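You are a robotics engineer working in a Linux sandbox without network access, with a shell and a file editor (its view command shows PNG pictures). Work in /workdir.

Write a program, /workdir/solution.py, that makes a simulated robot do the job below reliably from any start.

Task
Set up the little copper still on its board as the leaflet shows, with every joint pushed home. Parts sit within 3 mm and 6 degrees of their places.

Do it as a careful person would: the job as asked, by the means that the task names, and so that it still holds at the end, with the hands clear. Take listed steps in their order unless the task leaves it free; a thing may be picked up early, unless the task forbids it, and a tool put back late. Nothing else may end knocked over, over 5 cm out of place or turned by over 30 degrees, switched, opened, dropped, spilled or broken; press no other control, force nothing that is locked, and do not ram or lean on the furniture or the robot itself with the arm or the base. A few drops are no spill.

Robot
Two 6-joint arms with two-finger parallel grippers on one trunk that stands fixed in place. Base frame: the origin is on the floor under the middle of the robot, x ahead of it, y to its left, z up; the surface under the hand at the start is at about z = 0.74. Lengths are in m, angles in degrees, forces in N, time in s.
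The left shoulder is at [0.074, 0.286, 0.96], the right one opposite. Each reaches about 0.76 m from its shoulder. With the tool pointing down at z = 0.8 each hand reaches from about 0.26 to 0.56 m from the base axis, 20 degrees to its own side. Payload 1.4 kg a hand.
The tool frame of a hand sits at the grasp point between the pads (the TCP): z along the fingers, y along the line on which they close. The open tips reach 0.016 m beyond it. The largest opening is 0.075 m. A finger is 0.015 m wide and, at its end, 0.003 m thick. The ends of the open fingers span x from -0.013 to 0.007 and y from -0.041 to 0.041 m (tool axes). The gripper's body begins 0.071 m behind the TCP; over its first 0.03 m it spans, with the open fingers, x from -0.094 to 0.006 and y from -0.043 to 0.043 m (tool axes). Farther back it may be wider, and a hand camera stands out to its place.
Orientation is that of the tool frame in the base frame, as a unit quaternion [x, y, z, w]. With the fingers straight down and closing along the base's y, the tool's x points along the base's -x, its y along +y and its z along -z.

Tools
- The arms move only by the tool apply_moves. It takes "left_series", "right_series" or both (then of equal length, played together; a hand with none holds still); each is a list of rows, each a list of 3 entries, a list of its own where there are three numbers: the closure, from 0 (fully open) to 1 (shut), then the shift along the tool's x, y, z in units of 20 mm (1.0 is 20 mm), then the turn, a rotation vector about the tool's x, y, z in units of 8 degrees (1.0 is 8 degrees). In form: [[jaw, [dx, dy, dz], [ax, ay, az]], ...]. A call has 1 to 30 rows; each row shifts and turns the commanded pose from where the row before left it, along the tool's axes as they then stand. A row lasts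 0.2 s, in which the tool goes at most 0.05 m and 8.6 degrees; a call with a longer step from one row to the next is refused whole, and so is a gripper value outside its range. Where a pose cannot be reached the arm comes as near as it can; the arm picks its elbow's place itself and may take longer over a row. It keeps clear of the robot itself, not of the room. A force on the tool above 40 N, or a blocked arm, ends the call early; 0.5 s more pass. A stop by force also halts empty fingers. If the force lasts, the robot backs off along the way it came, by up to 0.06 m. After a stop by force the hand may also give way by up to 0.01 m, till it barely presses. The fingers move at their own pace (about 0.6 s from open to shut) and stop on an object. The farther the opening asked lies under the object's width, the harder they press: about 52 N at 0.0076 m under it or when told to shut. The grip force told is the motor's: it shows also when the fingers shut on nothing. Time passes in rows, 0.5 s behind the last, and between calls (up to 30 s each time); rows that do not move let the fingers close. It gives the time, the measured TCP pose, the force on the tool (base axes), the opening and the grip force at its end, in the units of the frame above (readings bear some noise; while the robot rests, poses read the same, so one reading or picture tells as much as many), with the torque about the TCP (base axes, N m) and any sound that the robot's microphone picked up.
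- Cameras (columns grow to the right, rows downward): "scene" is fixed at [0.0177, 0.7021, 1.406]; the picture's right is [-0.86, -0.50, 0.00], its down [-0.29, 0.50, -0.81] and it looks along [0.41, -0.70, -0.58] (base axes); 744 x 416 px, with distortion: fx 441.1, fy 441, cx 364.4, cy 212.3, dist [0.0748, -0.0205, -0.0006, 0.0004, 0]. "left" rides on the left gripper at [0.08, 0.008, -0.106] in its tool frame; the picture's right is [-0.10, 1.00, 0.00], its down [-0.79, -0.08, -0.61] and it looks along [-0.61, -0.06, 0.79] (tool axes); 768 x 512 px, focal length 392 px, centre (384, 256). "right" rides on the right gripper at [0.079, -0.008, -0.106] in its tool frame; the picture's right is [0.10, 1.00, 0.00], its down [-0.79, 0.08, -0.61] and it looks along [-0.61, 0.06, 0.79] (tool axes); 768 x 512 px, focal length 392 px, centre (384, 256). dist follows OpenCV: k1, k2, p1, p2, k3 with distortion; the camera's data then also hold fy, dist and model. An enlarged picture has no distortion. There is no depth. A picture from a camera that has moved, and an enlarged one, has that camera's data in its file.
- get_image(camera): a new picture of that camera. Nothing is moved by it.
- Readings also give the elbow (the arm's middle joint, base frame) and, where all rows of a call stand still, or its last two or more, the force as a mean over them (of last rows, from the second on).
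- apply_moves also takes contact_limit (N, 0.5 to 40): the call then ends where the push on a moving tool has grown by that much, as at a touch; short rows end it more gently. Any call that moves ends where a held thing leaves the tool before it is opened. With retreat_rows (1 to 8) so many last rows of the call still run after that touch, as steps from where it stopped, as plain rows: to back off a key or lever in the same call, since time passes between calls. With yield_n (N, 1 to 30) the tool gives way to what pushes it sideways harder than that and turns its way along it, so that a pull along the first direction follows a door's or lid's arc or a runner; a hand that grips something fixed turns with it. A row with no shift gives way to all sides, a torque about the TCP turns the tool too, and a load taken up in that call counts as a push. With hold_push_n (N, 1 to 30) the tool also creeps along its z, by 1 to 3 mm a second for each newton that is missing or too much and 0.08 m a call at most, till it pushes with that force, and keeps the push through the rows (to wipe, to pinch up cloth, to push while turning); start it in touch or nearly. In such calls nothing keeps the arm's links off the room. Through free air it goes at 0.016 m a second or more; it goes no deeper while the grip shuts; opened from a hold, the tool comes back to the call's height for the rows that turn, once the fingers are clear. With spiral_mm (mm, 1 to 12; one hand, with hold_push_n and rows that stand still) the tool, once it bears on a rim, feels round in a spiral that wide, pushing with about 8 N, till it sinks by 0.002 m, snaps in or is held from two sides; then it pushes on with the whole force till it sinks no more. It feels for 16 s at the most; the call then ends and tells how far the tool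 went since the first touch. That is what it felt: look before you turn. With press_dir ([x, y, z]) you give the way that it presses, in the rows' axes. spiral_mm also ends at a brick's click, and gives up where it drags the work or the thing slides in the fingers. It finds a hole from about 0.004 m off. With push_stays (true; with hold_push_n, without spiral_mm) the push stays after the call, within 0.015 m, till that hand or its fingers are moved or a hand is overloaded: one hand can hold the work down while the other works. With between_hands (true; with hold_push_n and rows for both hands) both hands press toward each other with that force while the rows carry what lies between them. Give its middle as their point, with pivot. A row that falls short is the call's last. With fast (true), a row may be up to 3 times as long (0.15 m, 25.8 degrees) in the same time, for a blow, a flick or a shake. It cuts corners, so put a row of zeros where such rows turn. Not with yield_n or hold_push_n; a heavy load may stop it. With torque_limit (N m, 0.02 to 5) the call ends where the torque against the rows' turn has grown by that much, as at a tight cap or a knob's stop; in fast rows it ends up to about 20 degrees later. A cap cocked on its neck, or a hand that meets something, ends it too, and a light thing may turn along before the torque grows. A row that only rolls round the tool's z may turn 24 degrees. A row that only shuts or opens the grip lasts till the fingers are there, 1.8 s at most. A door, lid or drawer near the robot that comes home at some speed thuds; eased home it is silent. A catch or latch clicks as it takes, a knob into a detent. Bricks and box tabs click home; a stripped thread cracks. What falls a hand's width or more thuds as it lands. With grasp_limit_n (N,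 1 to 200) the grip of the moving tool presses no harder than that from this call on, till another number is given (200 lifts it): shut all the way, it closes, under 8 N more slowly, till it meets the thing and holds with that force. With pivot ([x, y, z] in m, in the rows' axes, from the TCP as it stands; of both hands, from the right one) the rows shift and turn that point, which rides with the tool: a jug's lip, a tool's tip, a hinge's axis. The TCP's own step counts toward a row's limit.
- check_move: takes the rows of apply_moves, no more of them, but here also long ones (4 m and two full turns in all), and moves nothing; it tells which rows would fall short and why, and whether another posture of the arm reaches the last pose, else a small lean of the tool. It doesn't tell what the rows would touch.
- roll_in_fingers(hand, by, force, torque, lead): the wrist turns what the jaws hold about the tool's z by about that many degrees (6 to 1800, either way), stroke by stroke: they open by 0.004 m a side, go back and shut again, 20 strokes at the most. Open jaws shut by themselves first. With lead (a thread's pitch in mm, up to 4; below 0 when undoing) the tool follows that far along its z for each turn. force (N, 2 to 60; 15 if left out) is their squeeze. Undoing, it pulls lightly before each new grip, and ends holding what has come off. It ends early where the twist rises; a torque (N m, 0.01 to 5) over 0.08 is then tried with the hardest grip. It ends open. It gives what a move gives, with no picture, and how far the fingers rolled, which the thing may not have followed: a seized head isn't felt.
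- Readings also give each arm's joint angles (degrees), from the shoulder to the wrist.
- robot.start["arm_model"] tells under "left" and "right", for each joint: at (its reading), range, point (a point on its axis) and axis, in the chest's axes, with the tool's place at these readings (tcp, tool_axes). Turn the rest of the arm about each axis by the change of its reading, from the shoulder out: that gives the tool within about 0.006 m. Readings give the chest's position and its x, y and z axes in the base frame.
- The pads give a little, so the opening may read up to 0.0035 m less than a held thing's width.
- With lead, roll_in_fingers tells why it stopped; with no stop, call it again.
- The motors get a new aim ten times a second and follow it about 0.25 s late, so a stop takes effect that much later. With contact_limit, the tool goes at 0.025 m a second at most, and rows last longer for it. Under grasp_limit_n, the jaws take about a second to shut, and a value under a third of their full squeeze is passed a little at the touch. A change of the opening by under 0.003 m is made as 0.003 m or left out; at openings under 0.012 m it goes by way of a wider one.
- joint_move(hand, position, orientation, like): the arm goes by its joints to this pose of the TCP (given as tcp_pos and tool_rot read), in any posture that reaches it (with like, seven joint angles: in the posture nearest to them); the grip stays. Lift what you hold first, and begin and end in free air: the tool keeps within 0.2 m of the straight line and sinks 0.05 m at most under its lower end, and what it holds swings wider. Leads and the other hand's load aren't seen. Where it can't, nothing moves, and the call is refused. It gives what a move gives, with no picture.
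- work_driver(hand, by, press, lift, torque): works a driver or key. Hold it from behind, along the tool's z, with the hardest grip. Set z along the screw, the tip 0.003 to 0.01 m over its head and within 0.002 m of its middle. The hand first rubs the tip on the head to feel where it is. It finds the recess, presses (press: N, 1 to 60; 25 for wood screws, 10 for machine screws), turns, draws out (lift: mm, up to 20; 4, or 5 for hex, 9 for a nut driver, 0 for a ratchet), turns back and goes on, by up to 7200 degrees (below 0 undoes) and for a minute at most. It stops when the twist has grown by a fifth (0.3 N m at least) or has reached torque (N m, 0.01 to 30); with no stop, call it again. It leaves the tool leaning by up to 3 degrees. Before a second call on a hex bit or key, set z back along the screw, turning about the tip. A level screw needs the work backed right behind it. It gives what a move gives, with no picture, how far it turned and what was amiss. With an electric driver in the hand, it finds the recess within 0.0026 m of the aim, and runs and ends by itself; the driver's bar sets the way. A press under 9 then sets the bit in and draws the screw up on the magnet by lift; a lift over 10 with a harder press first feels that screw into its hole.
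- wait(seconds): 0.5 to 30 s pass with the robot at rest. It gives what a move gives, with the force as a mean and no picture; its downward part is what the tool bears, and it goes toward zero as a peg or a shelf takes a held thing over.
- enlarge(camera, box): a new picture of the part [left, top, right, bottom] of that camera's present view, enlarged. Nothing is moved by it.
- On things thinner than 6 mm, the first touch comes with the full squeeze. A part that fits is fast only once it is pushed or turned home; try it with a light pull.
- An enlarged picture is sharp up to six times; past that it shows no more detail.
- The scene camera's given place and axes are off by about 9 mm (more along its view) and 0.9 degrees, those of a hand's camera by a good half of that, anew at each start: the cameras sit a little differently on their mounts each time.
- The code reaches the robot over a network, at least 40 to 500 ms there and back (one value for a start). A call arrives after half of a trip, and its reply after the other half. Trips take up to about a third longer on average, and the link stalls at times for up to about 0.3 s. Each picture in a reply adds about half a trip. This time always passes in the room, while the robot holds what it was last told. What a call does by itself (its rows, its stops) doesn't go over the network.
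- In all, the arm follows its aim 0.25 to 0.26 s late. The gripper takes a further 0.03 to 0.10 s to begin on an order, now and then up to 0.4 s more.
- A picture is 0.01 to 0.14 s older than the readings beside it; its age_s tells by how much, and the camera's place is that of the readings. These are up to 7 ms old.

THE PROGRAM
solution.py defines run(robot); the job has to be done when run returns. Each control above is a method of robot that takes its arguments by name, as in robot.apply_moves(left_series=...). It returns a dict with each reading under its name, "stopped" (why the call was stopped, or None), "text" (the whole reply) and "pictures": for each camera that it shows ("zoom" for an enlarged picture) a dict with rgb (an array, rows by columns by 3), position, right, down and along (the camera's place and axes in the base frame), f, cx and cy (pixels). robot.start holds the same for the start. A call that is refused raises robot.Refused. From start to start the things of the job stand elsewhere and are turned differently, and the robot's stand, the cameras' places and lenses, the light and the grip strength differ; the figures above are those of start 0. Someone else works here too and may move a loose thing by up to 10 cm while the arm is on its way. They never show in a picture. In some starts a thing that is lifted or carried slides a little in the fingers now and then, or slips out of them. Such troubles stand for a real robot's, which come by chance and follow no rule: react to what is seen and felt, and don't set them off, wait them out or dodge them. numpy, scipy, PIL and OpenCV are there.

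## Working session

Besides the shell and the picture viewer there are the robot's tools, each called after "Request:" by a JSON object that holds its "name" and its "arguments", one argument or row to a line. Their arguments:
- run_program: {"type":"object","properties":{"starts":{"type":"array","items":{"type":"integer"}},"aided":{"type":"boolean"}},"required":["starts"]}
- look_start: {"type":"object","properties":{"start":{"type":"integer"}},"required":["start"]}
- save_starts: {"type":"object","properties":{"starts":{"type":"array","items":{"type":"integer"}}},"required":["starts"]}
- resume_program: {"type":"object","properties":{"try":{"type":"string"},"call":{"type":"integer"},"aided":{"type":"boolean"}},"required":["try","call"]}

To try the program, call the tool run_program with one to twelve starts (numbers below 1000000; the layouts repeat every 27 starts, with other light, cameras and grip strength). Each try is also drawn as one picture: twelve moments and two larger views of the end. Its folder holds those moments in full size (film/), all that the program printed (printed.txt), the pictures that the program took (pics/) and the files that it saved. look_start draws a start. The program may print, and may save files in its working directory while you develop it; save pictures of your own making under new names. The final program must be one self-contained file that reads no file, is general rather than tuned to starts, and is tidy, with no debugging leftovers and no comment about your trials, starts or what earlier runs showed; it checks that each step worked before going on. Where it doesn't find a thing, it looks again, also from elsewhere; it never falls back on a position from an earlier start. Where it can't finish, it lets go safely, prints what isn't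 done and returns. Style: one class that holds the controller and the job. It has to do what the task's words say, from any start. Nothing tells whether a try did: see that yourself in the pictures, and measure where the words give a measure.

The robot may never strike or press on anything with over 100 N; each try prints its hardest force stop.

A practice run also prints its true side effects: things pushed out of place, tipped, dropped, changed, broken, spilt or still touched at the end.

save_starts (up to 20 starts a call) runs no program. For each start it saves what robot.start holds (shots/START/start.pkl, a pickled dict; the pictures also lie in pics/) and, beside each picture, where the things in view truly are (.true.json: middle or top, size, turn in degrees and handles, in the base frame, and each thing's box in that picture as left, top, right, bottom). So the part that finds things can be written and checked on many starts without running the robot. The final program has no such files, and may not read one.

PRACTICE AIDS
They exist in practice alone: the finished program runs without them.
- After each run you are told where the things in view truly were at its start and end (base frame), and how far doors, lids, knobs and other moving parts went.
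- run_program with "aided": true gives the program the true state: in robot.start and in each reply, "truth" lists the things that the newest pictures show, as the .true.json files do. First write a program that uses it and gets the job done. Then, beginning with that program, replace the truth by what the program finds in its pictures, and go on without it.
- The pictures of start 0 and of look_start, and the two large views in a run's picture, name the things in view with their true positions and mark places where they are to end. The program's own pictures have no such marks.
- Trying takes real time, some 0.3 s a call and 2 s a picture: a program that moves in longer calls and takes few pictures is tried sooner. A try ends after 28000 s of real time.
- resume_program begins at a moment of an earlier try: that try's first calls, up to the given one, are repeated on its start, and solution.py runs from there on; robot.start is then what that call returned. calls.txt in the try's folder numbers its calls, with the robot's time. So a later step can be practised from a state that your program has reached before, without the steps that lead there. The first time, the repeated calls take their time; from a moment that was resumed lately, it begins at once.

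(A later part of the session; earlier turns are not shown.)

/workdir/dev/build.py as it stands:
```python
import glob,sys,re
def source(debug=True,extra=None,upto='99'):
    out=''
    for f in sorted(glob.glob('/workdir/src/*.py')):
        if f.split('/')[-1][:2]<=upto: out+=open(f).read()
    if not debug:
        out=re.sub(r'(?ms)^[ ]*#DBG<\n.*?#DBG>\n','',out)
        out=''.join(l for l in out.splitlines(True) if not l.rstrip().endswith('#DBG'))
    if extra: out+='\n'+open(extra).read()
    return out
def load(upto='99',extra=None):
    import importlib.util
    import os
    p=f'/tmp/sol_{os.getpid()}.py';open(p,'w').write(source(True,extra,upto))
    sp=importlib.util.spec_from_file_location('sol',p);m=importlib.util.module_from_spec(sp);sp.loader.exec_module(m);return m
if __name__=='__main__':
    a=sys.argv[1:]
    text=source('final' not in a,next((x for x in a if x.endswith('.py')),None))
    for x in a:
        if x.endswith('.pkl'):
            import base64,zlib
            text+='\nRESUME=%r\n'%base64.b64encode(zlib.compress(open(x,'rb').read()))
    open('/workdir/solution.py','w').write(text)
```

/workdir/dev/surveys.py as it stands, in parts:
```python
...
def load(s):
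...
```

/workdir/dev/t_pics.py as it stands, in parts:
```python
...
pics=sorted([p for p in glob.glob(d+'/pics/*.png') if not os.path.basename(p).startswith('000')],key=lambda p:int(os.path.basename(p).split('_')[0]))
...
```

View /tmp/pics.png

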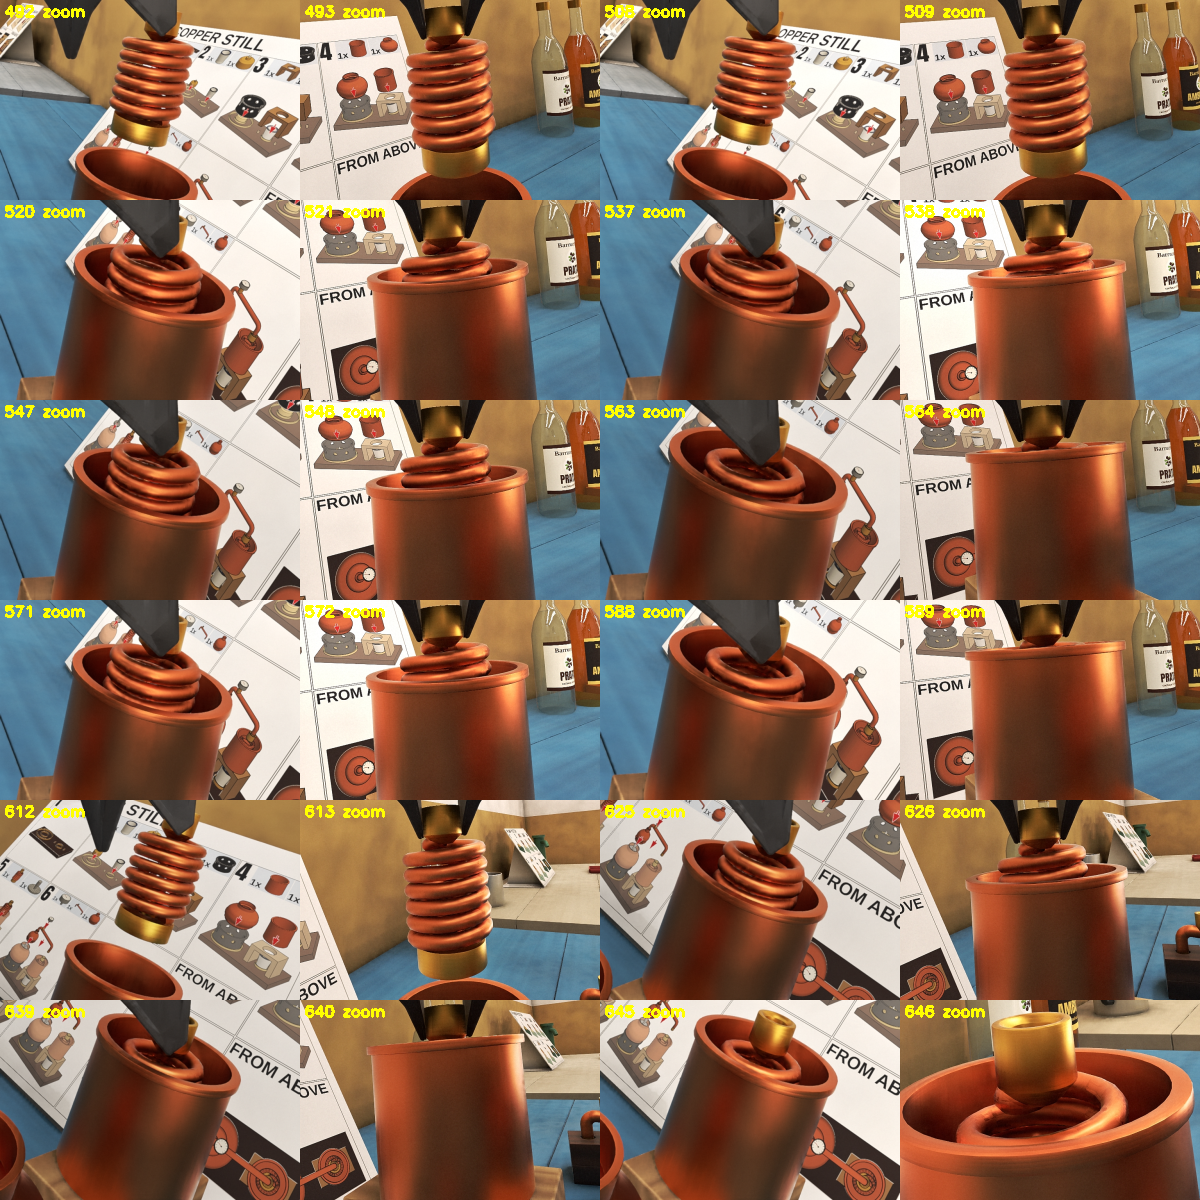

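```bash
cd /workdir; seq_() { awk -v a=$2 -v b=$3 '$1>=a && $1<=b {printf "%s:%s%s ", $1, substr($4,1,1), ($4=="wait"?"AIT":"")}' runs/042_start$1/calls.txt; echo; }; seq_ 8001 514 550; seq_ 8002 262 306; seq_ 8003 124 168; seq_ 8003 270 317; seq_ 8007 250 294; python3 dev/t_pics.py 042_start8001 510-545; cp /tmp/pics.png /tmp/p8001.png; python3 dev/t_pics.py 042_start8003 118-150; cp /tmp/pics.png /tmp/p8003.png
```

```text
514:a 515:a 516:wAIT 517:a 518:g 519:a 520:a 521:a 522:a 523:a 524:a 525:a 526:g 527:g 528:e 529:e 530:wAIT 531:a 532:a 533:a 534:a 535:a 536:a 537:a 538:a 539:a 540:g 541:g 542:e 543:e 544:a 545:a 546:a 547:a 548:a 549:a 550:g 
262:e 263:a 264:a 265:g 266:g 267:e 268:e 269:a 270:a 271:a 272:g 273:wAIT 274:a 275:a 276:a 277:g 278:a 279:a 280:a 281:g 282:a 283:a 284:g 285:a 286:a 287:g 288:e 289:a 290:a 291:g 292:e 293:a 294:a 295:g 296:e 297:a 298:a 299:g 300:a 301:g 302:a 303:a 304:a 305:wAIT 306:a 
124:a 125:a 126:wAIT 127:a 128:g 129:a 130:wAIT 131:a 132:a 133:a 134:a 135:g 136:a 137:a 138:g 139:a 140:a 141:a 142:g 143:a 144:a 145:g 146:e 147:a 148:a 149:g 150:e 151:a 152:a 153:g 154:e 155:a 156:a 157:g 158:a 159:a 160:a 161:a 162:g 163:a 164:a 165:a 166:a 167:wAIT 168:a 
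270:a 271:g 272:g 273:e 274:e 275:a 276:a 277:a 278:a 279:g 280:wAIT 281:a 282:a 283:a 284:a 285:a 286:g 287:a 288:a 289:g 290:a 291:a 292:g 293:a 294:a 295:g 296:e 297:a 298:a 299:a 300:g 301:e 302:a 303:a 304:a 305:a 306:g 307:e 308:a 309:a 310:g 311:a 312:g 313:a 314:a 315:a 316:wAIT 317:a 
250:e 251:a 252:a 253:g 254:g 255:e 256:e 257:a 258:a 259:a 260:g 261:wAIT 262:a 263:a 264:a 265:g 266:a 267:a 268:a 269:g 270:a 271:a 272:g 273:a 274:a 275:g 276:e 277:a 278:a 279:g 280:e 281:a 282:a 283:g 284:e 285:a 286:a 287:g 288:a 289:g 290:a 291:a 292:a 293:wAIT 294:a 
[512, 518, 526, 527, 528, 529, 540, 541, 542, 543]
[121, 128, 135, 138, 142, 145, 146, 149, 150]
```

View /tmp/p8001.png

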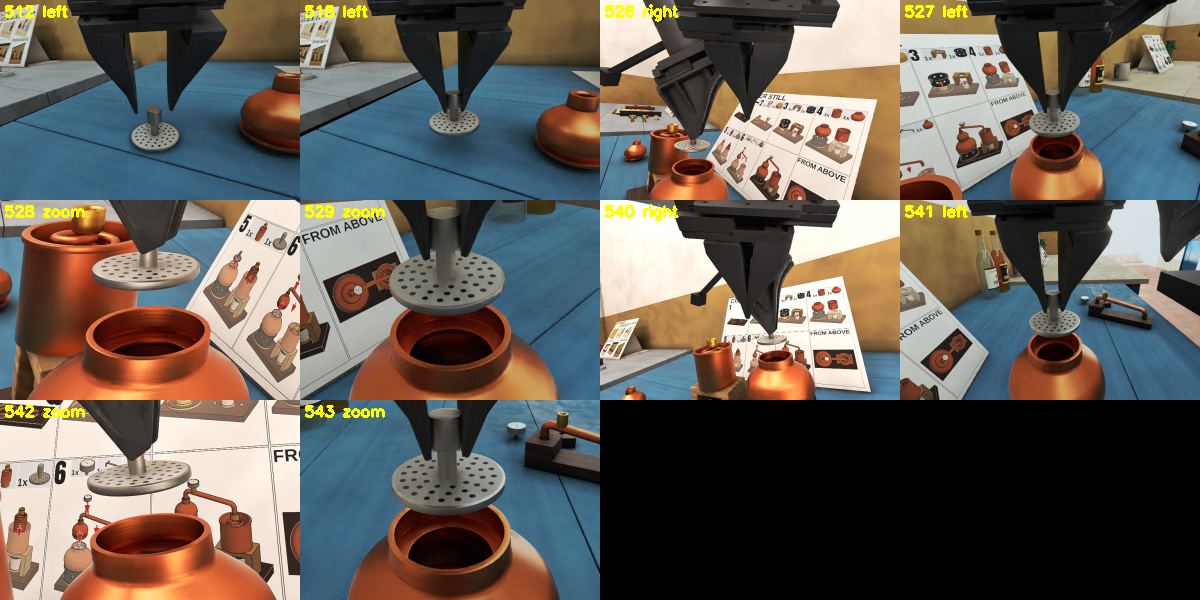

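View /tmp/p8003.png

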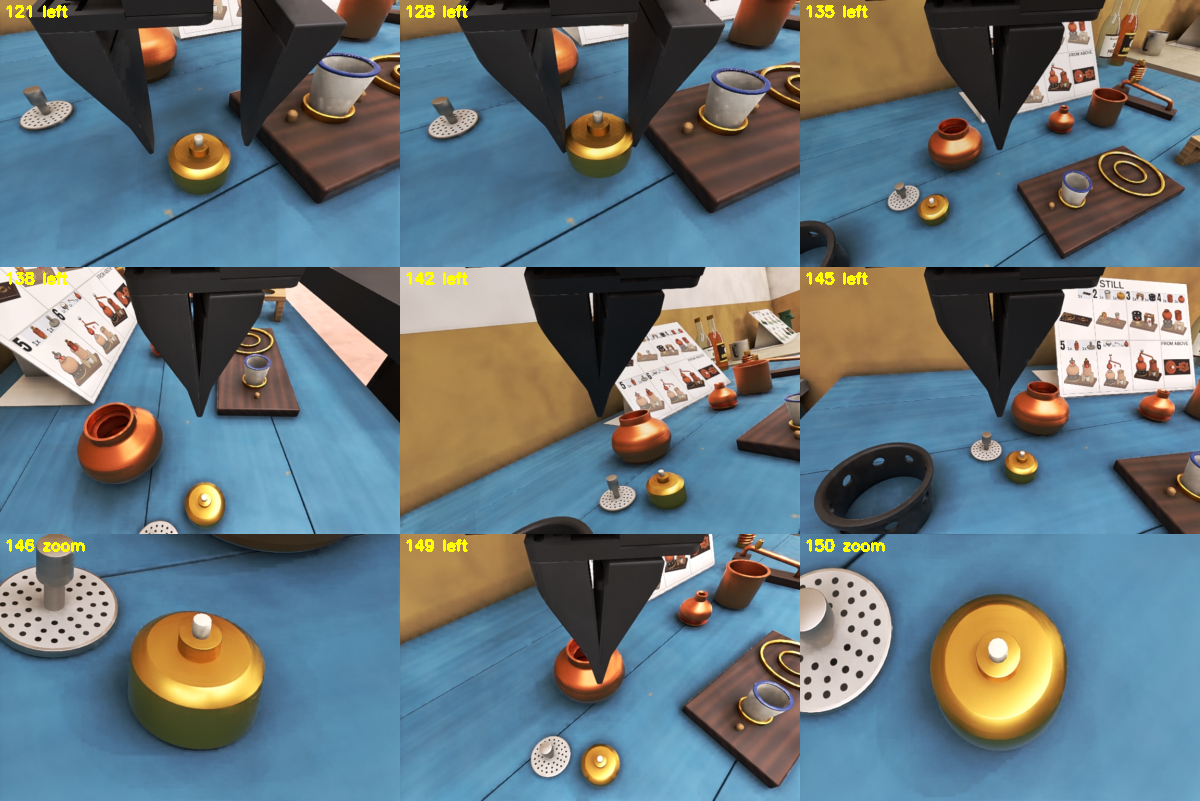

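```bash
cd /workdir; python3 dev/t_pics.py 042_start8002 272 277 301; cp /tmp/pics.png /tmp/a.png; python3 dev/t_pics.py 042_start8003 279 286 312; cp /tmp/pics.png /tmp/b.png; python3 dev/t_pics.py 042_start8007 260 265 289; cp /tmp/pics.png /tmp/c.png; awk '$1>=700 && $1<=722 {printf "%s:%s ", $1, substr($4,1,1)}' runs/042_start8004/calls.txt; E=$(awk '$1<722 && $4=="enlarge" {e=$1} END {print e}' runs/042_start8004/calls.txt); python3 dev/t_pics.py 042_start8004 $((E-1)) $E; python3 -c "
import cv2,numpy as np
cv2.imwrite('/tmp/pics.png',np.vstack([cv2.imread('/tmp/%s.png'%n) for n in ('a','b','c','pics')]))"
```

```text
[272, 277, 301]
[279, 286, 312]
[260, 265, 289]
700:e 701:e 702:a 703:a 704:g 705:g 706:e 707:e 708:a 709:a 710:a 711:g 712:a 713:a 714:a 715:a 716:g 717:a 718:a 719:a 720:a 721:a 722:w [706, 707]
```

View /tmp/pics.png

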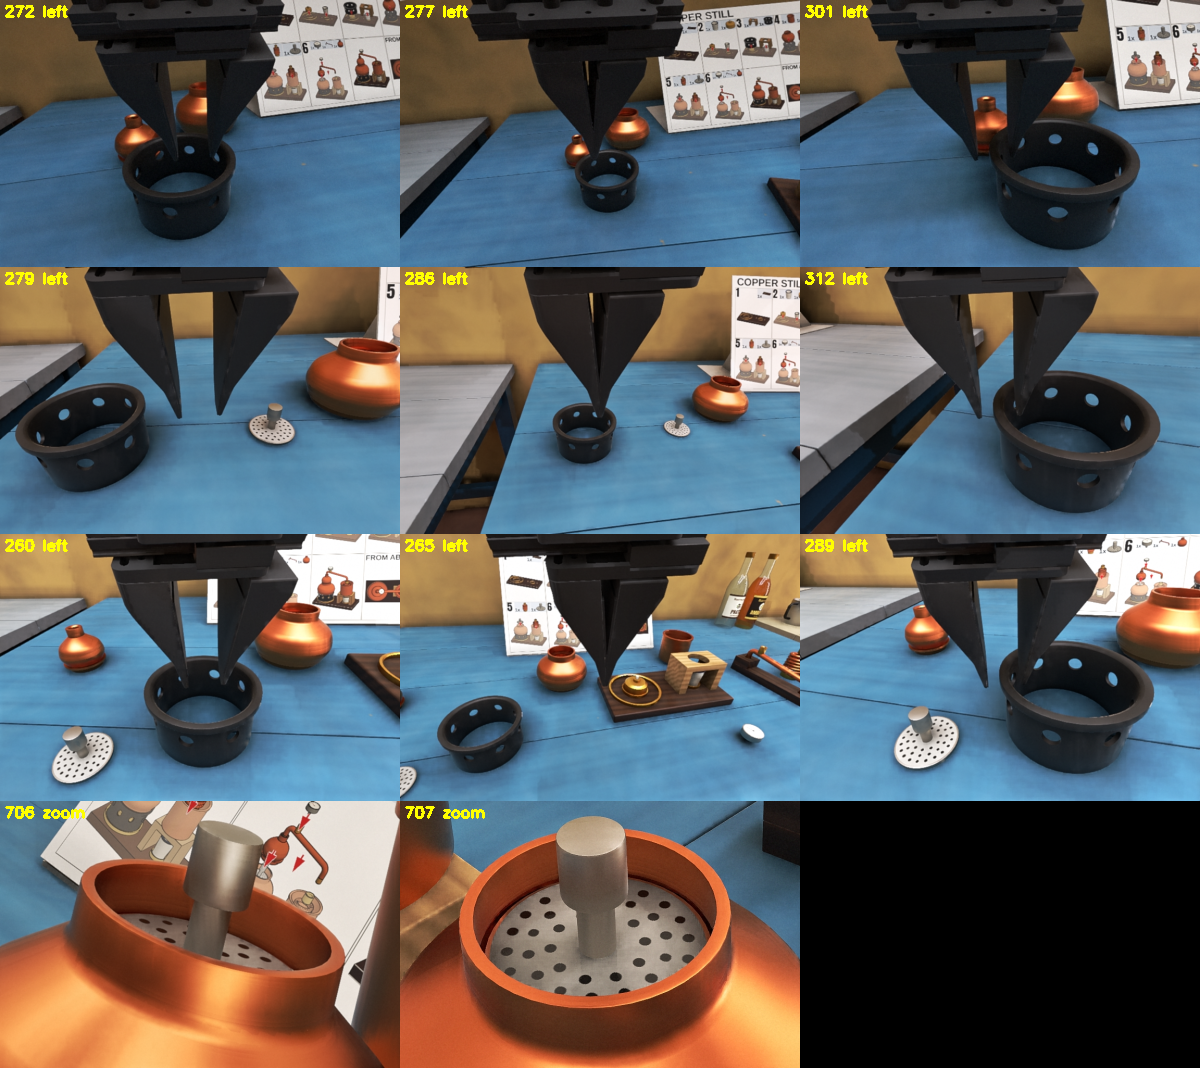

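```bash
cd /workdir; python3 dev/build.py
```

```text
(no output)
```

Request:
{"name": "run_program", "arguments": {
  "starts": [8004],
  "aided": true
}}

```text
start 8004: the program ran to its end; ended at 1178 s after 857 calls; force stops 0; side effects: none; picture: runs/043_start8004/film.png
truly, at the start (base frame, m): still board middle [0.518, -0.049, 0.754], turned 1.0 degrees; spirit burner middle [0.74, 0.385, 0.758], turned 133.0 degrees; iron furnace middle [0.31, 0.161, 0.766], turned -163.0 degrees; copper boiler middle [0.565, 0.295, 0.778], turned -63.0 degrees; herb sieve middle [0.437, 0.134, 0.756], turned 174.0 degrees; copper dome middle [0.371, 0.355, 0.77], turned -118.0 degrees; tasting cup middle [0.476, -0.353, 0.761], turned -79.0 degrees; tub stand middle [0.664, -0.237, 0.772], turned 159.0 degrees; cooling tub middle [0.536, 0.09, 0.778], turned -146.0 degrees; copper worm middle [0.305, -0.305, 0.781], turned -102.0 degrees; swan neck middle [0.473, -0.276, 0.782], turned -172.0 degrees; thermometer middle [0.318, -0.02, 0.752], turned 177.0 degrees; thermometer holder middle [0.38, -0.375, 0.749], turned -90.0 degrees; pipe holder middle [0.473, -0.275, 0.759], turned -172.0 degrees
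truly, at the end (base frame, m): still board middle [0.518, -0.049, 0.754], turned 1.0 degrees; spirit burner middle [0.453, -0.051, 0.775], turned 92.0 degrees; iron furnace middle [0.454, -0.051, 0.784], turned 172.0 degrees; copper boiler middle [0.453, -0.05, 0.838], turned -103.0 degrees; copper dome middle [0.453, -0.051, 0.898], turned -173.0 degrees; tasting cup middle [0.582, -0.048, 0.779], turned -46.0 degrees; tub stand middle [0.583, -0.048, 0.79], turned -179.0 degrees; cooling tub middle [0.582, -0.048, 0.852], turned -158.0 degrees; copper worm middle [0.582, -0.047, 0.867], turned -65.0 degrees; swan neck middle [0.519, -0.049, 0.932], turned 1.0 degrees; thermometer middle [0.475, -0.05, 0.968], turned 155.0 degrees; thermometer holder middle [0.38, -0.375, 0.749], turned -90.0 degrees
The still is set up.
advance the burner is not where it was
```

```bash
cd /workdir; grep -n "===== worm" -A32 runs/043_start8004/log.txt | grep -E "plan|line up|touch|pressed|seen|released|stopped" | cut -c1-230; python3 - <<'EOF'
import glob,os,json,numpy as np
d='runs/042_start8004'
rows=[l.split() for l in open(d+'/calls.txt')]
calls=[int(r[0]) for r in rows if r[3] in('enlarge','get_image')]
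pics=sorted([p for p in glob.glob(d+'/pics/*.json') if not os.path.basename(p).startswith('000')],key=lambda p:int(os.path.basename(p).split('_')[0]))
for c in (491,498,507,519,536,546,562,570,587,604,611,624,638):
    p=pics[calls.index(c)];j=json.load(open(p))
    print(c,os.path.basename(p),np.round(np.array(j['position'])*1000,1),np.round(j['along'],3))
EOF
awk '$1>=518 && $1<=590 {printf "%s:%s:%.1f ", $1, substr($4,1,1), $2-t; } {t=$2}' runs/042_start8004/calls.txt
```

```text
314-[482 670s] plan worm left seat cost 1.45 grasp [ 0.  0. 75.] w 21 pad [-3.  0. 12.] tilt 55 q [67. 57. 72. -5. 87. -2.] -> [33. 45. 73.  6. 90.  0.] goal [ 0.59 -0.05  0.83] lean 0
326-[497 696s] plan worm left seat cost 1.41 grasp [ 0.  0. 75.] w 21 pad [-4.24  0.28 11.25] tilt 54 q [67. 53. 71.  1. 87. -2.] -> [33. 45. 74.  5. 89.  1.] goal [ 0.59 -0.05  0.83] lean 0
335-[508 714s] line up worm h 88 miss [ 1.36 -1.87 -0.18] [-0.13 -0.27 -0.09]
341-[515 719s] line up worm h 88 miss [-0.9   0.09  1.02] [ 0.09  0.04 -0.05]
491 534_left.json [475.2  36.2 988.7] [ 0.828 -0.559 -0.035]
498 541_left.json [479.2  34.8 987.2] [ 0.828 -0.56  -0.025]
507 550_left.json [477.8  35.5 988.8] [ 0.825 -0.564 -0.028]
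519 562_left.json [476.8  35.1 912.9] [ 0.825 -0.564 -0.03 ]
536 580_left.json [474.6  38.2 905.8] [ 0.82  -0.572  0.015]
546 590_left.json [479.2  36.1 912.2] [ 0.821 -0.571 -0.008]
562 606_left.json [478.6  37.7 897.5] [ 0.819 -0.574  0.003]
570 615_left.json [479.   37.6 911. ] [ 0.823 -0.568 -0.018]
587 632_left.json [477.3  38.1 894.3] [ 0.825 -0.565  0.017]
604 650_left.json [533.5  84.1 983.5] [ 0.437 -0.9    0.005]
611 657_left.json [536.8  80.5 983. ] [ 0.432 -0.901  0.033]
624 670_left.json [533.3  80.6 908.2] [ 0.428 -0.903  0.02 ]
638 684_left.json [530.2  82.  891. ] [ 0.434 -0.9    0.038]
518:g:0.1 519:g:0.1 520:e:0.2 521:e:0.2 522:a:1.4 523:a:1.2 524:a:1.2 525:a:1.2 526:a:1.1 527:a:2.3 528:a:1.0 529:a:1.0 530:a:1.0 531:a:0.9 532:a:1.0 533:a:1.4 534:a:1.1 535:g:0.1 536:g:0.1 537:e:0.2 538:e:0.2 539:a:3.1 540:a:1.2 541:a:1.1 542:a:1.2 543:a:1.2 544:a:1.2 545:g:0.0 546:g:0.2 547:e:0.2 548:e:0.1 549:a:1.5 550:a:1.2 551:a:1.2 552:a:2.2 553:a:1.0 554:a:1.0 555:a:1.0 556:a:0.9 557:a:1.0 558:a:1.2 559:a:1.1 560:a:1.2 561:g:0.1 562:g:0.1 563:e:0.2 564:e:0.2 565:a:1.9 566:a:1.1 567:a:1.2 568:a:1.2 569:g:0.1 570:g:0.1 571:e:0.2 572:e:0.1 573:a:1.5 574:a:1.2 575:a:1.2 576:a:2.1 577:a:1.0 578:a:1.0 579:a:1.0 580:a:0.9 581:a:1.0 582:a:1.3 583:a:1.2 584:a:1.1 585:a:1.2 586:g:0.1 587:g:0.1 588:e:0.2 589:e:0.1 590:w:1.9 
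```

```bash
cd /workdir; python3 dev/build.py final; md5sum solution.py final_042.py
```

```text
9c68c35810cf7655f28e040801378d41  solution.py
9c68c35810cf7655f28e040801378d41  final_042.py
```

Request:
{"name": "run_program", "arguments": {
  "starts": [8011,8012,8013,8014,8015,8016,8017,8018,8019,8020]
}}

```text
start 8011: the program ran to its end; ended at 1288 s after 756 calls; force stops 0; side effects: none; picture: runs/044_start8011/film.png
truly, at the start (base frame, m): still board middle [0.398, -0.067, 0.754], turned 43.0 degrees; spirit burner middle [0.433, 0.454, 0.758], turned 60.0 degrees; iron furnace middle [0.3, 0.299, 0.766], turned -178.0 degrees; copper boiler middle [0.289, 0.157, 0.778], turned -153.0 degrees; herb sieve middle [0.512, 0.169, 0.756], turned 18.0 degrees; copper dome middle [0.495, 0.328, 0.77], turned -8.0 degrees; tasting cup middle [0.59, -0.398, 0.761], turned 72.0 degrees; tub stand middle [0.27, -0.265, 0.772], turned -177.0 degrees; cooling tub middle [0.69, -0.325, 0.778], turned 39.0 degrees; copper worm middle [0.519, -0.308, 0.781], turned 141.0 degrees; swan neck middle [0.343, -0.406, 0.782], turned 179.0 degrees; thermometer middle [0.359, -0.252, 0.752], turned -29.0 degrees; pipe holder middle [0.344, -0.406, 0.759], turned 179.0 degrees; thermometer holder middle [0.33, -0.475, 0.749], turned -90.0 degrees
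truly, at the end (base frame, m): still board middle [0.398, -0.066, 0.754], turned 43.0 degrees; spirit burner middle [0.35, -0.111, 0.775], turned -19.0 degrees; iron furnace middle [0.351, -0.111, 0.784], turned 150.0 degrees; copper boiler middle [0.351, -0.111, 0.838], turned 178.0 degrees; copper dome middle [0.351, -0.111, 0.898], turned -63.0 degrees; tasting cup middle [0.446, -0.022, 0.779], turned 100.0 degrees; tub stand middle [0.446, -0.022, 0.79], turned -137.0 degrees; cooling tub middle [0.445, -0.022, 0.852], turned 81.0 degrees; copper worm middle [0.446, -0.022, 0.867], turned 168.0 degrees; swan neck middle [0.399, -0.066, 0.932], turned 43.0 degrees; thermometer middle [0.367, -0.096, 0.968], turned -9.0 degrees; thermometer holder middle [0.33, -0.475, 0.749], turned -90.0 degrees; pipe holder middle [0.344, -0.406, 0.759], turned 179.0 degrees
The still is set up.

start 8012: the program ran to its end; ended at 1242 s after 798 calls; force stops 0; side effects: none; picture: runs/044_start8012/film.png
truly, at the start (base frame, m): still board middle [0.392, 0.012, 0.754], turned 0.0 degrees; spirit burner middle [0.364, 0.207, 0.758], turned 160.0 degrees; iron furnace middle [0.733, 0.234, 0.766], turned -116.0 degrees; copper boiler middle [0.54, 0.177, 0.778], turned -87.0 degrees; herb sieve middle [0.524, 0.317, 0.756], turned -127.0 degrees; copper dome middle [0.383, 0.301, 0.77], turned 100.0 degrees; tasting cup middle [0.465, -0.518, 0.761], turned -86.0 degrees; tub stand middle [0.711, -0.464, 0.772], turned 13.0 degrees; cooling tub middle [0.605, -0.032, 0.778], turned 8.0 degrees; copper worm middle [0.34, -0.27, 0.781], turned -46.0 degrees; swan neck middle [0.514, -0.287, 0.782], turned -157.0 degrees; thermometer middle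 [0.596, -0.432, 0.752], turned 74.0 degrees; pipe holder middle [0.515, -0.287, 0.759], turned -157.0 degrees; thermometer holder middle [0.38, -0.475, 0.749], turned -90.0 degrees
truly, at the end (base frame, m): still board middle [0.392, 0.012, 0.754], turned 0.0 degrees; iron furnace middle [0.328, 0.012, 0.784], turned -156.0 degrees; copper boiler middle [0.328, 0.012, 0.838], turned -120.0 degrees; copper dome middle [0.327, 0.012, 0.898], turned 49.0 degrees; tasting cup middle [0.457, 0.011, 0.779], turned -16.0 degrees; tub stand middle [0.457, 0.012, 0.79], turned -1.0 degrees; cooling tub middle [0.456, 0.012, 0.852], turned 10.0 degrees; copper worm middle [0.457, 0.013, 0.867], turned -18.0 degrees; swan neck middle [0.393, 0.013, 0.932], turned 0.0 degrees; thermometer middle [0.349, 0.012, 0.968], turned 131.0 degrees; thermometer holder middle [0.38, -0.475, 0.749], turned -90.0 degrees
The still is set up.

start 8013: the program ran to its end; ended at 1097 s after 763 calls; force stops 0; side effects: none; picture: runs/044_start8013/film.png
truly, at the start (base frame, m): still board middle [0.409, -0.043, 0.754], turned -160.0 degrees; spirit burner middle [0.212, 0.373, 0.758], turned -131.0 degrees; iron furnace middle [0.284, 0.189, 0.766], turned -98.0 degrees; copper boiler middle [0.425, 0.15, 0.778], turned -87.0 degrees; herb sieve middle [0.445, 0.406, 0.756], turned -38.0 degrees; copper dome middle [0.493, 0.304, 0.77], turned 62.0 degrees; tasting cup middle [0.528, -0.211, 0.761], turned -122.0 degrees; tub stand middle [0.237, -0.234, 0.772], turned 83.0 degrees; cooling tub middle [0.372, -0.304, 0.778], turned 61.0 degrees; copper worm middle [0.427, -0.203, 0.781], turned 154.0 degrees; swan neck middle [0.372, -0.405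, 0.782], turned 177.0 degrees; thermometer middle [0.179, -0.406, 0.752], turned 86.0 degrees; pipe holder middle [0.372, -0.405, 0.759], turned 177.0 degrees; thermometer holder middle [0.28, -0.475, 0.749], turned -90.0 degrees; leaflet middle [0.726, -0.069, 0.873], turned -90.0 degrees
truly, at the end (base frame, m): still board middle [0.409, -0.043, 0.754], turned -160.0 degrees; spirit burner middle [0.47, -0.021, 0.775], turned 71.0 degrees; iron furnace middle [0.469, -0.021, 0.784], turned -127.0 degrees; copper boiler middle [0.47, -0.02, 0.838], turned -98.0 degrees; copper dome middle [0.47, -0.02, 0.898], turned 25.0 degrees; tasting cup middle [0.348, -0.065, 0.779], turned -95.0 degrees; tub stand middle [0.349, -0.066, 0.79], turned 21.0 degrees; cooling tub middle [0.349, -0.065, 0.852], turned 102.0 degrees; copper worm middle [0.349, -0.066, 0.867], turned 176.0 degrees; swan neck middle [0.409, -0.043, 0.932], turned -160.0 degrees; thermometer middle [0.45, -0.028, 0.968], turned -93.0 degrees; thermometer holder middle [0.28, -0.475, 0.749], turned -90.0 degrees; pipe holder middle [0.372, -0.405, 0.759], turned 177.0 degrees
The still is set up.

start 8014: the program ran to its end; ended at 1571 s after 916 calls; force stops 0; side effects: none; picture: runs/044_start8014/film.png
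truly, at the start (base frame, m): still board middle [0.538, -0.019, 0.754], turned -8.0 degrees; spirit burner middle [0.329, 0.038, 0.758], turned 33.0 degrees; iron furnace middle [0.45, 0.14, 0.766], turned 88.0 degrees; copper boiler middle [0.615, 0.146, 0.778], turned -1.0 degrees; herb sieve middle [0.44, 0.472, 0.756], turned 91.0 degrees; copper dome middle [0.411, 0.322, 0.77], turned 124.0 degrees; tasting cup middle [0.487, -0.531, 0.761], turned 29.0 degrees; tub stand middle [0.428, -0.306, 0.772], turned 96.0 degrees; cooling tub middle [0.664, -0.517, 0.778], turned 103.0 degrees; copper worm middle [0.516, -0.17, 0.781], turned -138.0 degrees; swan neck middle [0.567, -0.37, 0.782], turned -159.0 degrees; thermometer middle [0.37, -0.476, 0.752], turned -63.0 degrees; thermometer holder middle [0.43, -0.425, 0.749], turned -90.0 degrees; pipe holder middle [0.567, -0.37, 0.759], turned -159.0 degrees
truly, at the end (base frame, m): still board middle [0.539, -0.019, 0.754], turned -8.0 degrees; iron furnace middle [0.474, -0.01, 0.784], turned 71.0 degrees; copper boiler middle [0.475, -0.01, 0.838], turned -17.0 degrees; copper dome middle [0.475, -0.01, 0.898], turned 93.0 degrees; tasting cup middle [0.603, -0.028, 0.779], turned 45.0 degrees; tub stand middle [0.603, -0.028, 0.79], turned 171.0 degrees; cooling tub middle [0.604, -0.028, 0.852], turned 141.0 degrees; copper worm middle [0.604, -0.028, 0.867], turned -129.0 degrees; swan neck middle [0.54, -0.019, 0.932], turned -8.0 degrees; thermometer middle [0.497, -0.013, 0.968], turned 0.0 degrees; thermometer holder middle [0.43, -0.425, 0.749], turned -90.0 degrees
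The still is set up.

start 8015: the program ran to its end; ended at 1315 s after 821 calls; force stops 0; side effects: none; picture: runs/044_start8015/film.png
truly, at the start (base frame, m): still board middle [0.44, -0.042, 0.754], turned -95.0 degrees; spirit burner middle [0.303, 0.188, 0.758], turned -52.0 degrees; iron furnace middle [0.56, 0.33, 0.766], turned 41.0 degrees; copper boiler middle [0.598, 0.174, 0.778], turned -102.0 degrees; herb sieve middle [0.309, -0.067, 0.756], turned -107.0 degrees; copper dome middle [0.39, 0.166, 0.77], turned -63.0 degrees; tasting cup middle [0.577, -0.33, 0.761], turned -72.0 degrees; tub stand middle [0.331, -0.276, 0.772], turned 37.0 degrees; cooling tub middle [0.593, -0.005, 0.778], turned 68.0 degrees; copper worm middle [0.567, -0.587, 0.781], turned 102.0 degrees; swan neck middle [0.444, -0.399, 0.782], turned 179.0 degrees; thermometer middle [0.301, -0.146, 0.752], turned 22.0 degrees; pipe holder middle [0.445, -0.4, 0.759], turned 179.0 degrees; thermometer holder middle [0.38, -0.475, 0.749], turned -90.0 degrees
truly, at the end (base frame, m): still board middle [0.441, -0.042, 0.754], turned -95.0 degrees; spirit burner middle [0.446, 0.023, 0.775], turned -60.0 degrees; iron furnace middle [0.446, 0.023, 0.784], turned 3.0 degrees; copper boiler middle [0.447, 0.023, 0.838], turned -125.0 degrees; copper dome middle [0.446, 0.023, 0.898], turned -78.0 degrees; tasting cup middle [0.435, -0.106, 0.779], turned -44.0 degrees; tub stand middle [0.435, -0.106, 0.79], turned 85.0 degrees; cooling tub middle [0.435, -0.106, 0.852], turned 74.0 degrees; copper worm middle [0.435, -0.105, 0.867], turned 153.0 degrees; swan neck middle [0.441, -0.042, 0.932], turned -95.0 degrees; thermometer middle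 [0.444, 0.002, 0.968], turned 47.0 degrees; thermometer holder middle [0.38, -0.475, 0.749], turned -90.0 degrees; pipe holder middle [0.445, -0.399, 0.759], turned 179.0 degrees
The still is set up.

start 8016: the program ran to its end; ended at 1199 s after 758 calls; force stops 0; side effects: none; picture: runs/044_start8016/film.png
truly, at the start (base frame, m): still board middle [0.508, -0.034, 0.754], turned 21.0 degrees; spirit burner middle [0.44, 0.309, 0.758], turned 172.0 degrees; iron furnace middle [0.39, 0.178, 0.766], turned 33.0 degrees; copper boiler middle [0.562, 0.217, 0.778], turned -80.0 degrees; herb sieve middle [0.298, 0.469, 0.756], turned 52.0 degrees; copper dome middle [0.526, 0.331, 0.77], turned 87.0 degrees; tasting cup middle [0.476, -0.452, 0.761], turned 89.0 degrees; tub stand middle [0.38, -0.26, 0.772], turned -122.0 degrees; cooling tub middle [0.624, -0.198, 0.778], turned 173.0 degrees; copper worm middle [0.32, -0.388, 0.781], turned -180.0 degrees; swan neck middle [0.533, -0.337, 0.782], turned -159.0 degrees; thermometer middle [0.634, -0.486, 0.752], turned -68.0 degrees; thermometer holder middle [0.38, -0.425, 0.749], turned -90.0 degrees; pipe holder middle [0.534, -0.337, 0.759], turned -159.0 degrees
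truly, at the end (base frame, m): still board middle [0.508, -0.034, 0.754], turned 21.0 degrees; spirit burner middle [0.447, -0.058, 0.775], turned 129.0 degrees; iron furnace middle [0.448, -0.059, 0.784], turned 9.0 degrees; copper boiler middle [0.448, -0.058, 0.838], turned -115.0 degrees; copper dome middle [0.448, -0.058, 0.898], turned 37.0 degrees; tasting cup middle [0.569, -0.011, 0.779], turned 137.0 degrees; tub stand middle [0.569, -0.011, 0.79], turned -158.0 degrees; cooling tub middle [0.569, -0.011, 0.852], turned -170.0 degrees; copper worm middle [0.569, -0.011, 0.867], turned -106.0 degrees; swan neck middle [0.509, -0.034, 0.932], turned 21.0 degrees; thermometer middle [0.468, -0.05, 0.968], turned -15.0 degrees; thermometer holder middle [0.38, -0.425, 0.749], turned -90.0 degrees
The still is set up.

start 8017: the program ran to its end; ended at 1299 s after 801 calls; force stops 0; side effects: none; picture: runs/044_start8017/film.png
truly, at the start (base frame, m): still board middle [0.412, -0.158, 0.754], turned 170.0 degrees; spirit burner middle [0.588, 0.316, 0.758], turned -132.0 degrees; iron furnace middle [0.35, 0.194, 0.766], turned -79.0 degrees; copper boiler middle [0.573, 0.094, 0.778], turned 33.0 degrees; herb sieve middle [0.445, 0.073, 0.756], turned -98.0 degrees; copper dome middle [0.431, 0.346, 0.77], turned -79.0 degrees; tasting cup middle [0.532, -0.558, 0.761], turned -42.0 degrees; tub stand middle [0.556, -0.418, 0.772], turned 91.0 degrees; cooling tub middle [0.482, -0.306, 0.778], turned -95.0 degrees; copper worm middle [0.575, -0.31, 0.781], turned -44.0 degrees; swan neck middle [0.41, -0.432, 0.782], turned -174.0 degrees; thermometer middle [0.318, -0.516, 0.752], turned -10.0 degrees; pipe holder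 middle [0.41, -0.432, 0.759], turned -174.0 degrees; thermometer holder middle [0.38, -0.525, 0.749], turned -90.0 degrees
truly, at the end (base frame, m): still board middle [0.412, -0.158, 0.754], turned 170.0 degrees; spirit burner middle [0.476, -0.17, 0.775], turned 168.0 degrees; iron furnace middle [0.475, -0.169, 0.784], turned -120.0 degrees; copper boiler middle [0.475, -0.17, 0.838], turned 3.0 degrees; copper dome middle [0.475, -0.17, 0.898], turned -133.0 degrees; tasting cup middle [0.347, -0.147, 0.779], turned 17.0 degrees; tub stand middle [0.348, -0.147, 0.79], turned -10.0 degrees; cooling tub middle [0.348, -0.146, 0.852], turned -65.0 degrees; copper worm middle [0.348, -0.146, 0.867], turned -19.0 degrees; swan neck middle [0.411, -0.159, 0.932], turned 169.0 degrees; thermometer middle [0.453, -0.167, 0.968], turned 51.0 degrees; thermometer holder middle [0.38, -0.525, 0.749], turned -90.0 degrees; pipe holder middle [0.41, -0.432, 0.759], turned -174.0 degrees
The still is set up.

start 8018: the program ran to its end; ended at 1318 s after 812 calls; force stops 0; side effects: none; picture: runs/044_start8018/film.png
truly, at the start (base frame, m): still board middle [0.387, -0.035, 0.754], turned -88.0 degrees; spirit burner middle [0.32, 0.34, 0.758], turned 115.0 degrees; iron furnace middle [0.221, 0.162, 0.766], turned 155.0 degrees; copper boiler middle [0.427, 0.198, 0.778], turned -124.0 degrees; herb sieve middle [0.355, 0.505, 0.756], turned -83.0 degrees; copper dome middle [0.439, 0.379, 0.77], turned 19.0 degrees; tasting cup middle [0.568, -0.227, 0.761], turned -140.0 degrees; tub stand middle [0.222, -0.08, 0.772], turned 55.0 degrees; cooling tub middle [0.537, 0.02, 0.778], turned 31.0 degrees; copper worm middle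 [0.511, -0.49, 0.781], turned -1.0 degrees; swan neck middle [0.397, -0.253, 0.782], turned -166.0 degrees; thermometer middle [0.35, -0.442, 0.752], turned -102.0 degrees; pipe holder middle [0.397, -0.253, 0.759], turned -166.0 degrees; thermometer holder middle [0.28, -0.425, 0.749], turned -90.0 degrees
truly, at the end (base frame, m): still board middle [0.387, -0.035, 0.754], turned -88.0 degrees; spirit burner middle [0.385, 0.03, 0.775], turned 65.0 degrees; iron furnace middle [0.384, 0.031, 0.784], turned 122.0 degrees; copper boiler middle [0.384, 0.03, 0.838], turned -146.0 degrees; copper dome middle [0.383, 0.03, 0.898], turned -32.0 degrees; tasting cup middle [0.39, -0.099, 0.779], turned -116.0 degrees; tub stand middle [0.39, -0.1, 0.79], turned 92.0 degrees; cooling tub middle [0.39, -0.1, 0.852], turned 6.0 degrees; copper worm middle [0.389, -0.1, 0.867], turned 52.0 degrees; swan neck middle [0.386, -0.036, 0.932], turned -87.0 degrees; thermometer middle [0.384, 0.007, 0.968], turned -34.0 degrees; thermometer holder middle [0.28, -0.425, 0.749], turned -90.0 degrees
The still is set up.

start 8019: the program ran to its end; ended at 1436 s after 822 calls; force stops 0; side effects: none; picture: runs/044_start8019/film.png
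truly, at the start (base frame, m): still board middle [0.425, -0.042, 0.754], turned -87.0 degrees; spirit burner middle [0.577, 0.074, 0.758], turned -38.0 degrees; iron furnace middle [0.294, 0.209, 0.766], turned -163.0 degrees; copper boiler middle [0.435, 0.174, 0.778], turned -177.0 degrees; herb sieve middle [0.497, 0.418, 0.756], turned -96.0 degrees; copper dome middle [0.308, 0.345, 0.77], turned 59.0 degrees; tasting cup middle [0.428, -0.507, 0.761], turned 16.0 degrees; tub stand middle [0.352, -0.28, 0.772], turned 95.0 degrees; cooling tub middle [0.531, -0.263, 0.778], turned 37.0 degrees; copper worm middle [0.682, -0.386, 0.781], turned -95.0 degrees; swan neck middle [0.428, -0.369, 0.782], turned 178.0 degrees; thermometer middle [0.274, -0.452, 0.752], turned 17.0 degrees; pipe holder middle [0.429, -0.369, 0.759], turned 178.0 degrees; thermometer holder middle [0.33, -0.475, 0.749], turned -90.0 degrees
truly, at the end (base frame, m): still board middle [0.425, -0.042, 0.754], turned -87.0 degrees; spirit burner middle [0.422, 0.023, 0.775], turned -61.0 degrees; iron furnace middle [0.422, 0.023, 0.784], turned 173.0 degrees; copper boiler middle [0.422, 0.023, 0.838], turned 139.0 degrees; copper dome middle [0.421, 0.023, 0.898], turned 13.0 degrees; tasting cup middle [0.429, -0.107, 0.779], turned 71.0 degrees; tub stand middle [0.429, -0.106, 0.79], turned 93.0 degrees; cooling tub middle [0.43, -0.106, 0.852], turned 55.0 degrees; copper worm middle [0.429, -0.107, 0.867], turned -59.0 degrees; swan neck middle [0.425, -0.042, 0.932], turned -87.0 degrees; thermometer middle [0.423, 0.001, 0.968], turned 119.0 degrees; pipe holder middle [0.429, -0.369, 0.759], turned 178.0 degrees
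The still is set up.

start 8020: the program ran to its end; ended at 985 s after 725 calls; force stops 0; side effects: none; picture: runs/044_start8020/film.png
truly, at the start (base frame, m): still board middle [0.342, -0.17, 0.754], turned -160.0 degrees; iron furnace middle [0.397, 0.144, 0.766], turned 142.0 degrees; copper boiler middle [0.56, 0.101, 0.778], turned 169.0 degrees; herb sieve middle [0.43, 0.359, 0.756], turned -110.0 degrees; copper dome middle [0.263, 0.286, 0.77], turned 156.0 degrees; tasting cup middle [0.509, -0.457, 0.761], turned -114.0 degrees; tub stand middle [0.369, -0.571, 0.772], turned -7.0 degrees; cooling tub middle [0.561, -0.038, 0.778], turned 158.0 degrees; copper worm middle [0.555, -0.186, 0.781], turned 70.0 degrees; swan neck middle [0.335, -0.386, 0.782], turned 169.0 degrees; thermometer middle [0.548, -0.539, 0.752], turned -169.0 degrees; pipe holder middle [0.336, -0.386, 0.759], turned 169.0 degrees; thermometer holder middle [0.33, -0.475, 0.749], turned -90.0 degrees
truly, at the end (base frame, m): still board middle [0.342, -0.17, 0.754], turned -160.0 degrees; spirit burner middle [0.403, -0.148, 0.775], turned -170.0 degrees; iron furnace middle [0.403, -0.147, 0.784], turned 119.0 degrees; copper boiler middle [0.403, -0.148, 0.838], turned 141.0 degrees; copper dome middle [0.403, -0.148, 0.898], turned 105.0 degrees; tasting cup middle [0.282, -0.193, 0.779], turned -68.0 degrees; tub stand middle [0.282, -0.193, 0.79], turned 21.0 degrees; cooling tub middle [0.281, -0.194, 0.852], turned 150.0 degrees; copper worm middle [0.281, -0.194, 0.867], turned 77.0 degrees; swan neck middle [0.342, -0.171, 0.932], turned -160.0 degrees; thermometer middle [0.383, -0.155, 0.968], turned -129.0 degrees; thermometer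 holder middle [0.33, -0.475, 0.749], turned -90.0 degrees; pipe holder middle [0.336, -0.386, 0.759], turned 169.0 degrees
The still is set up.
```

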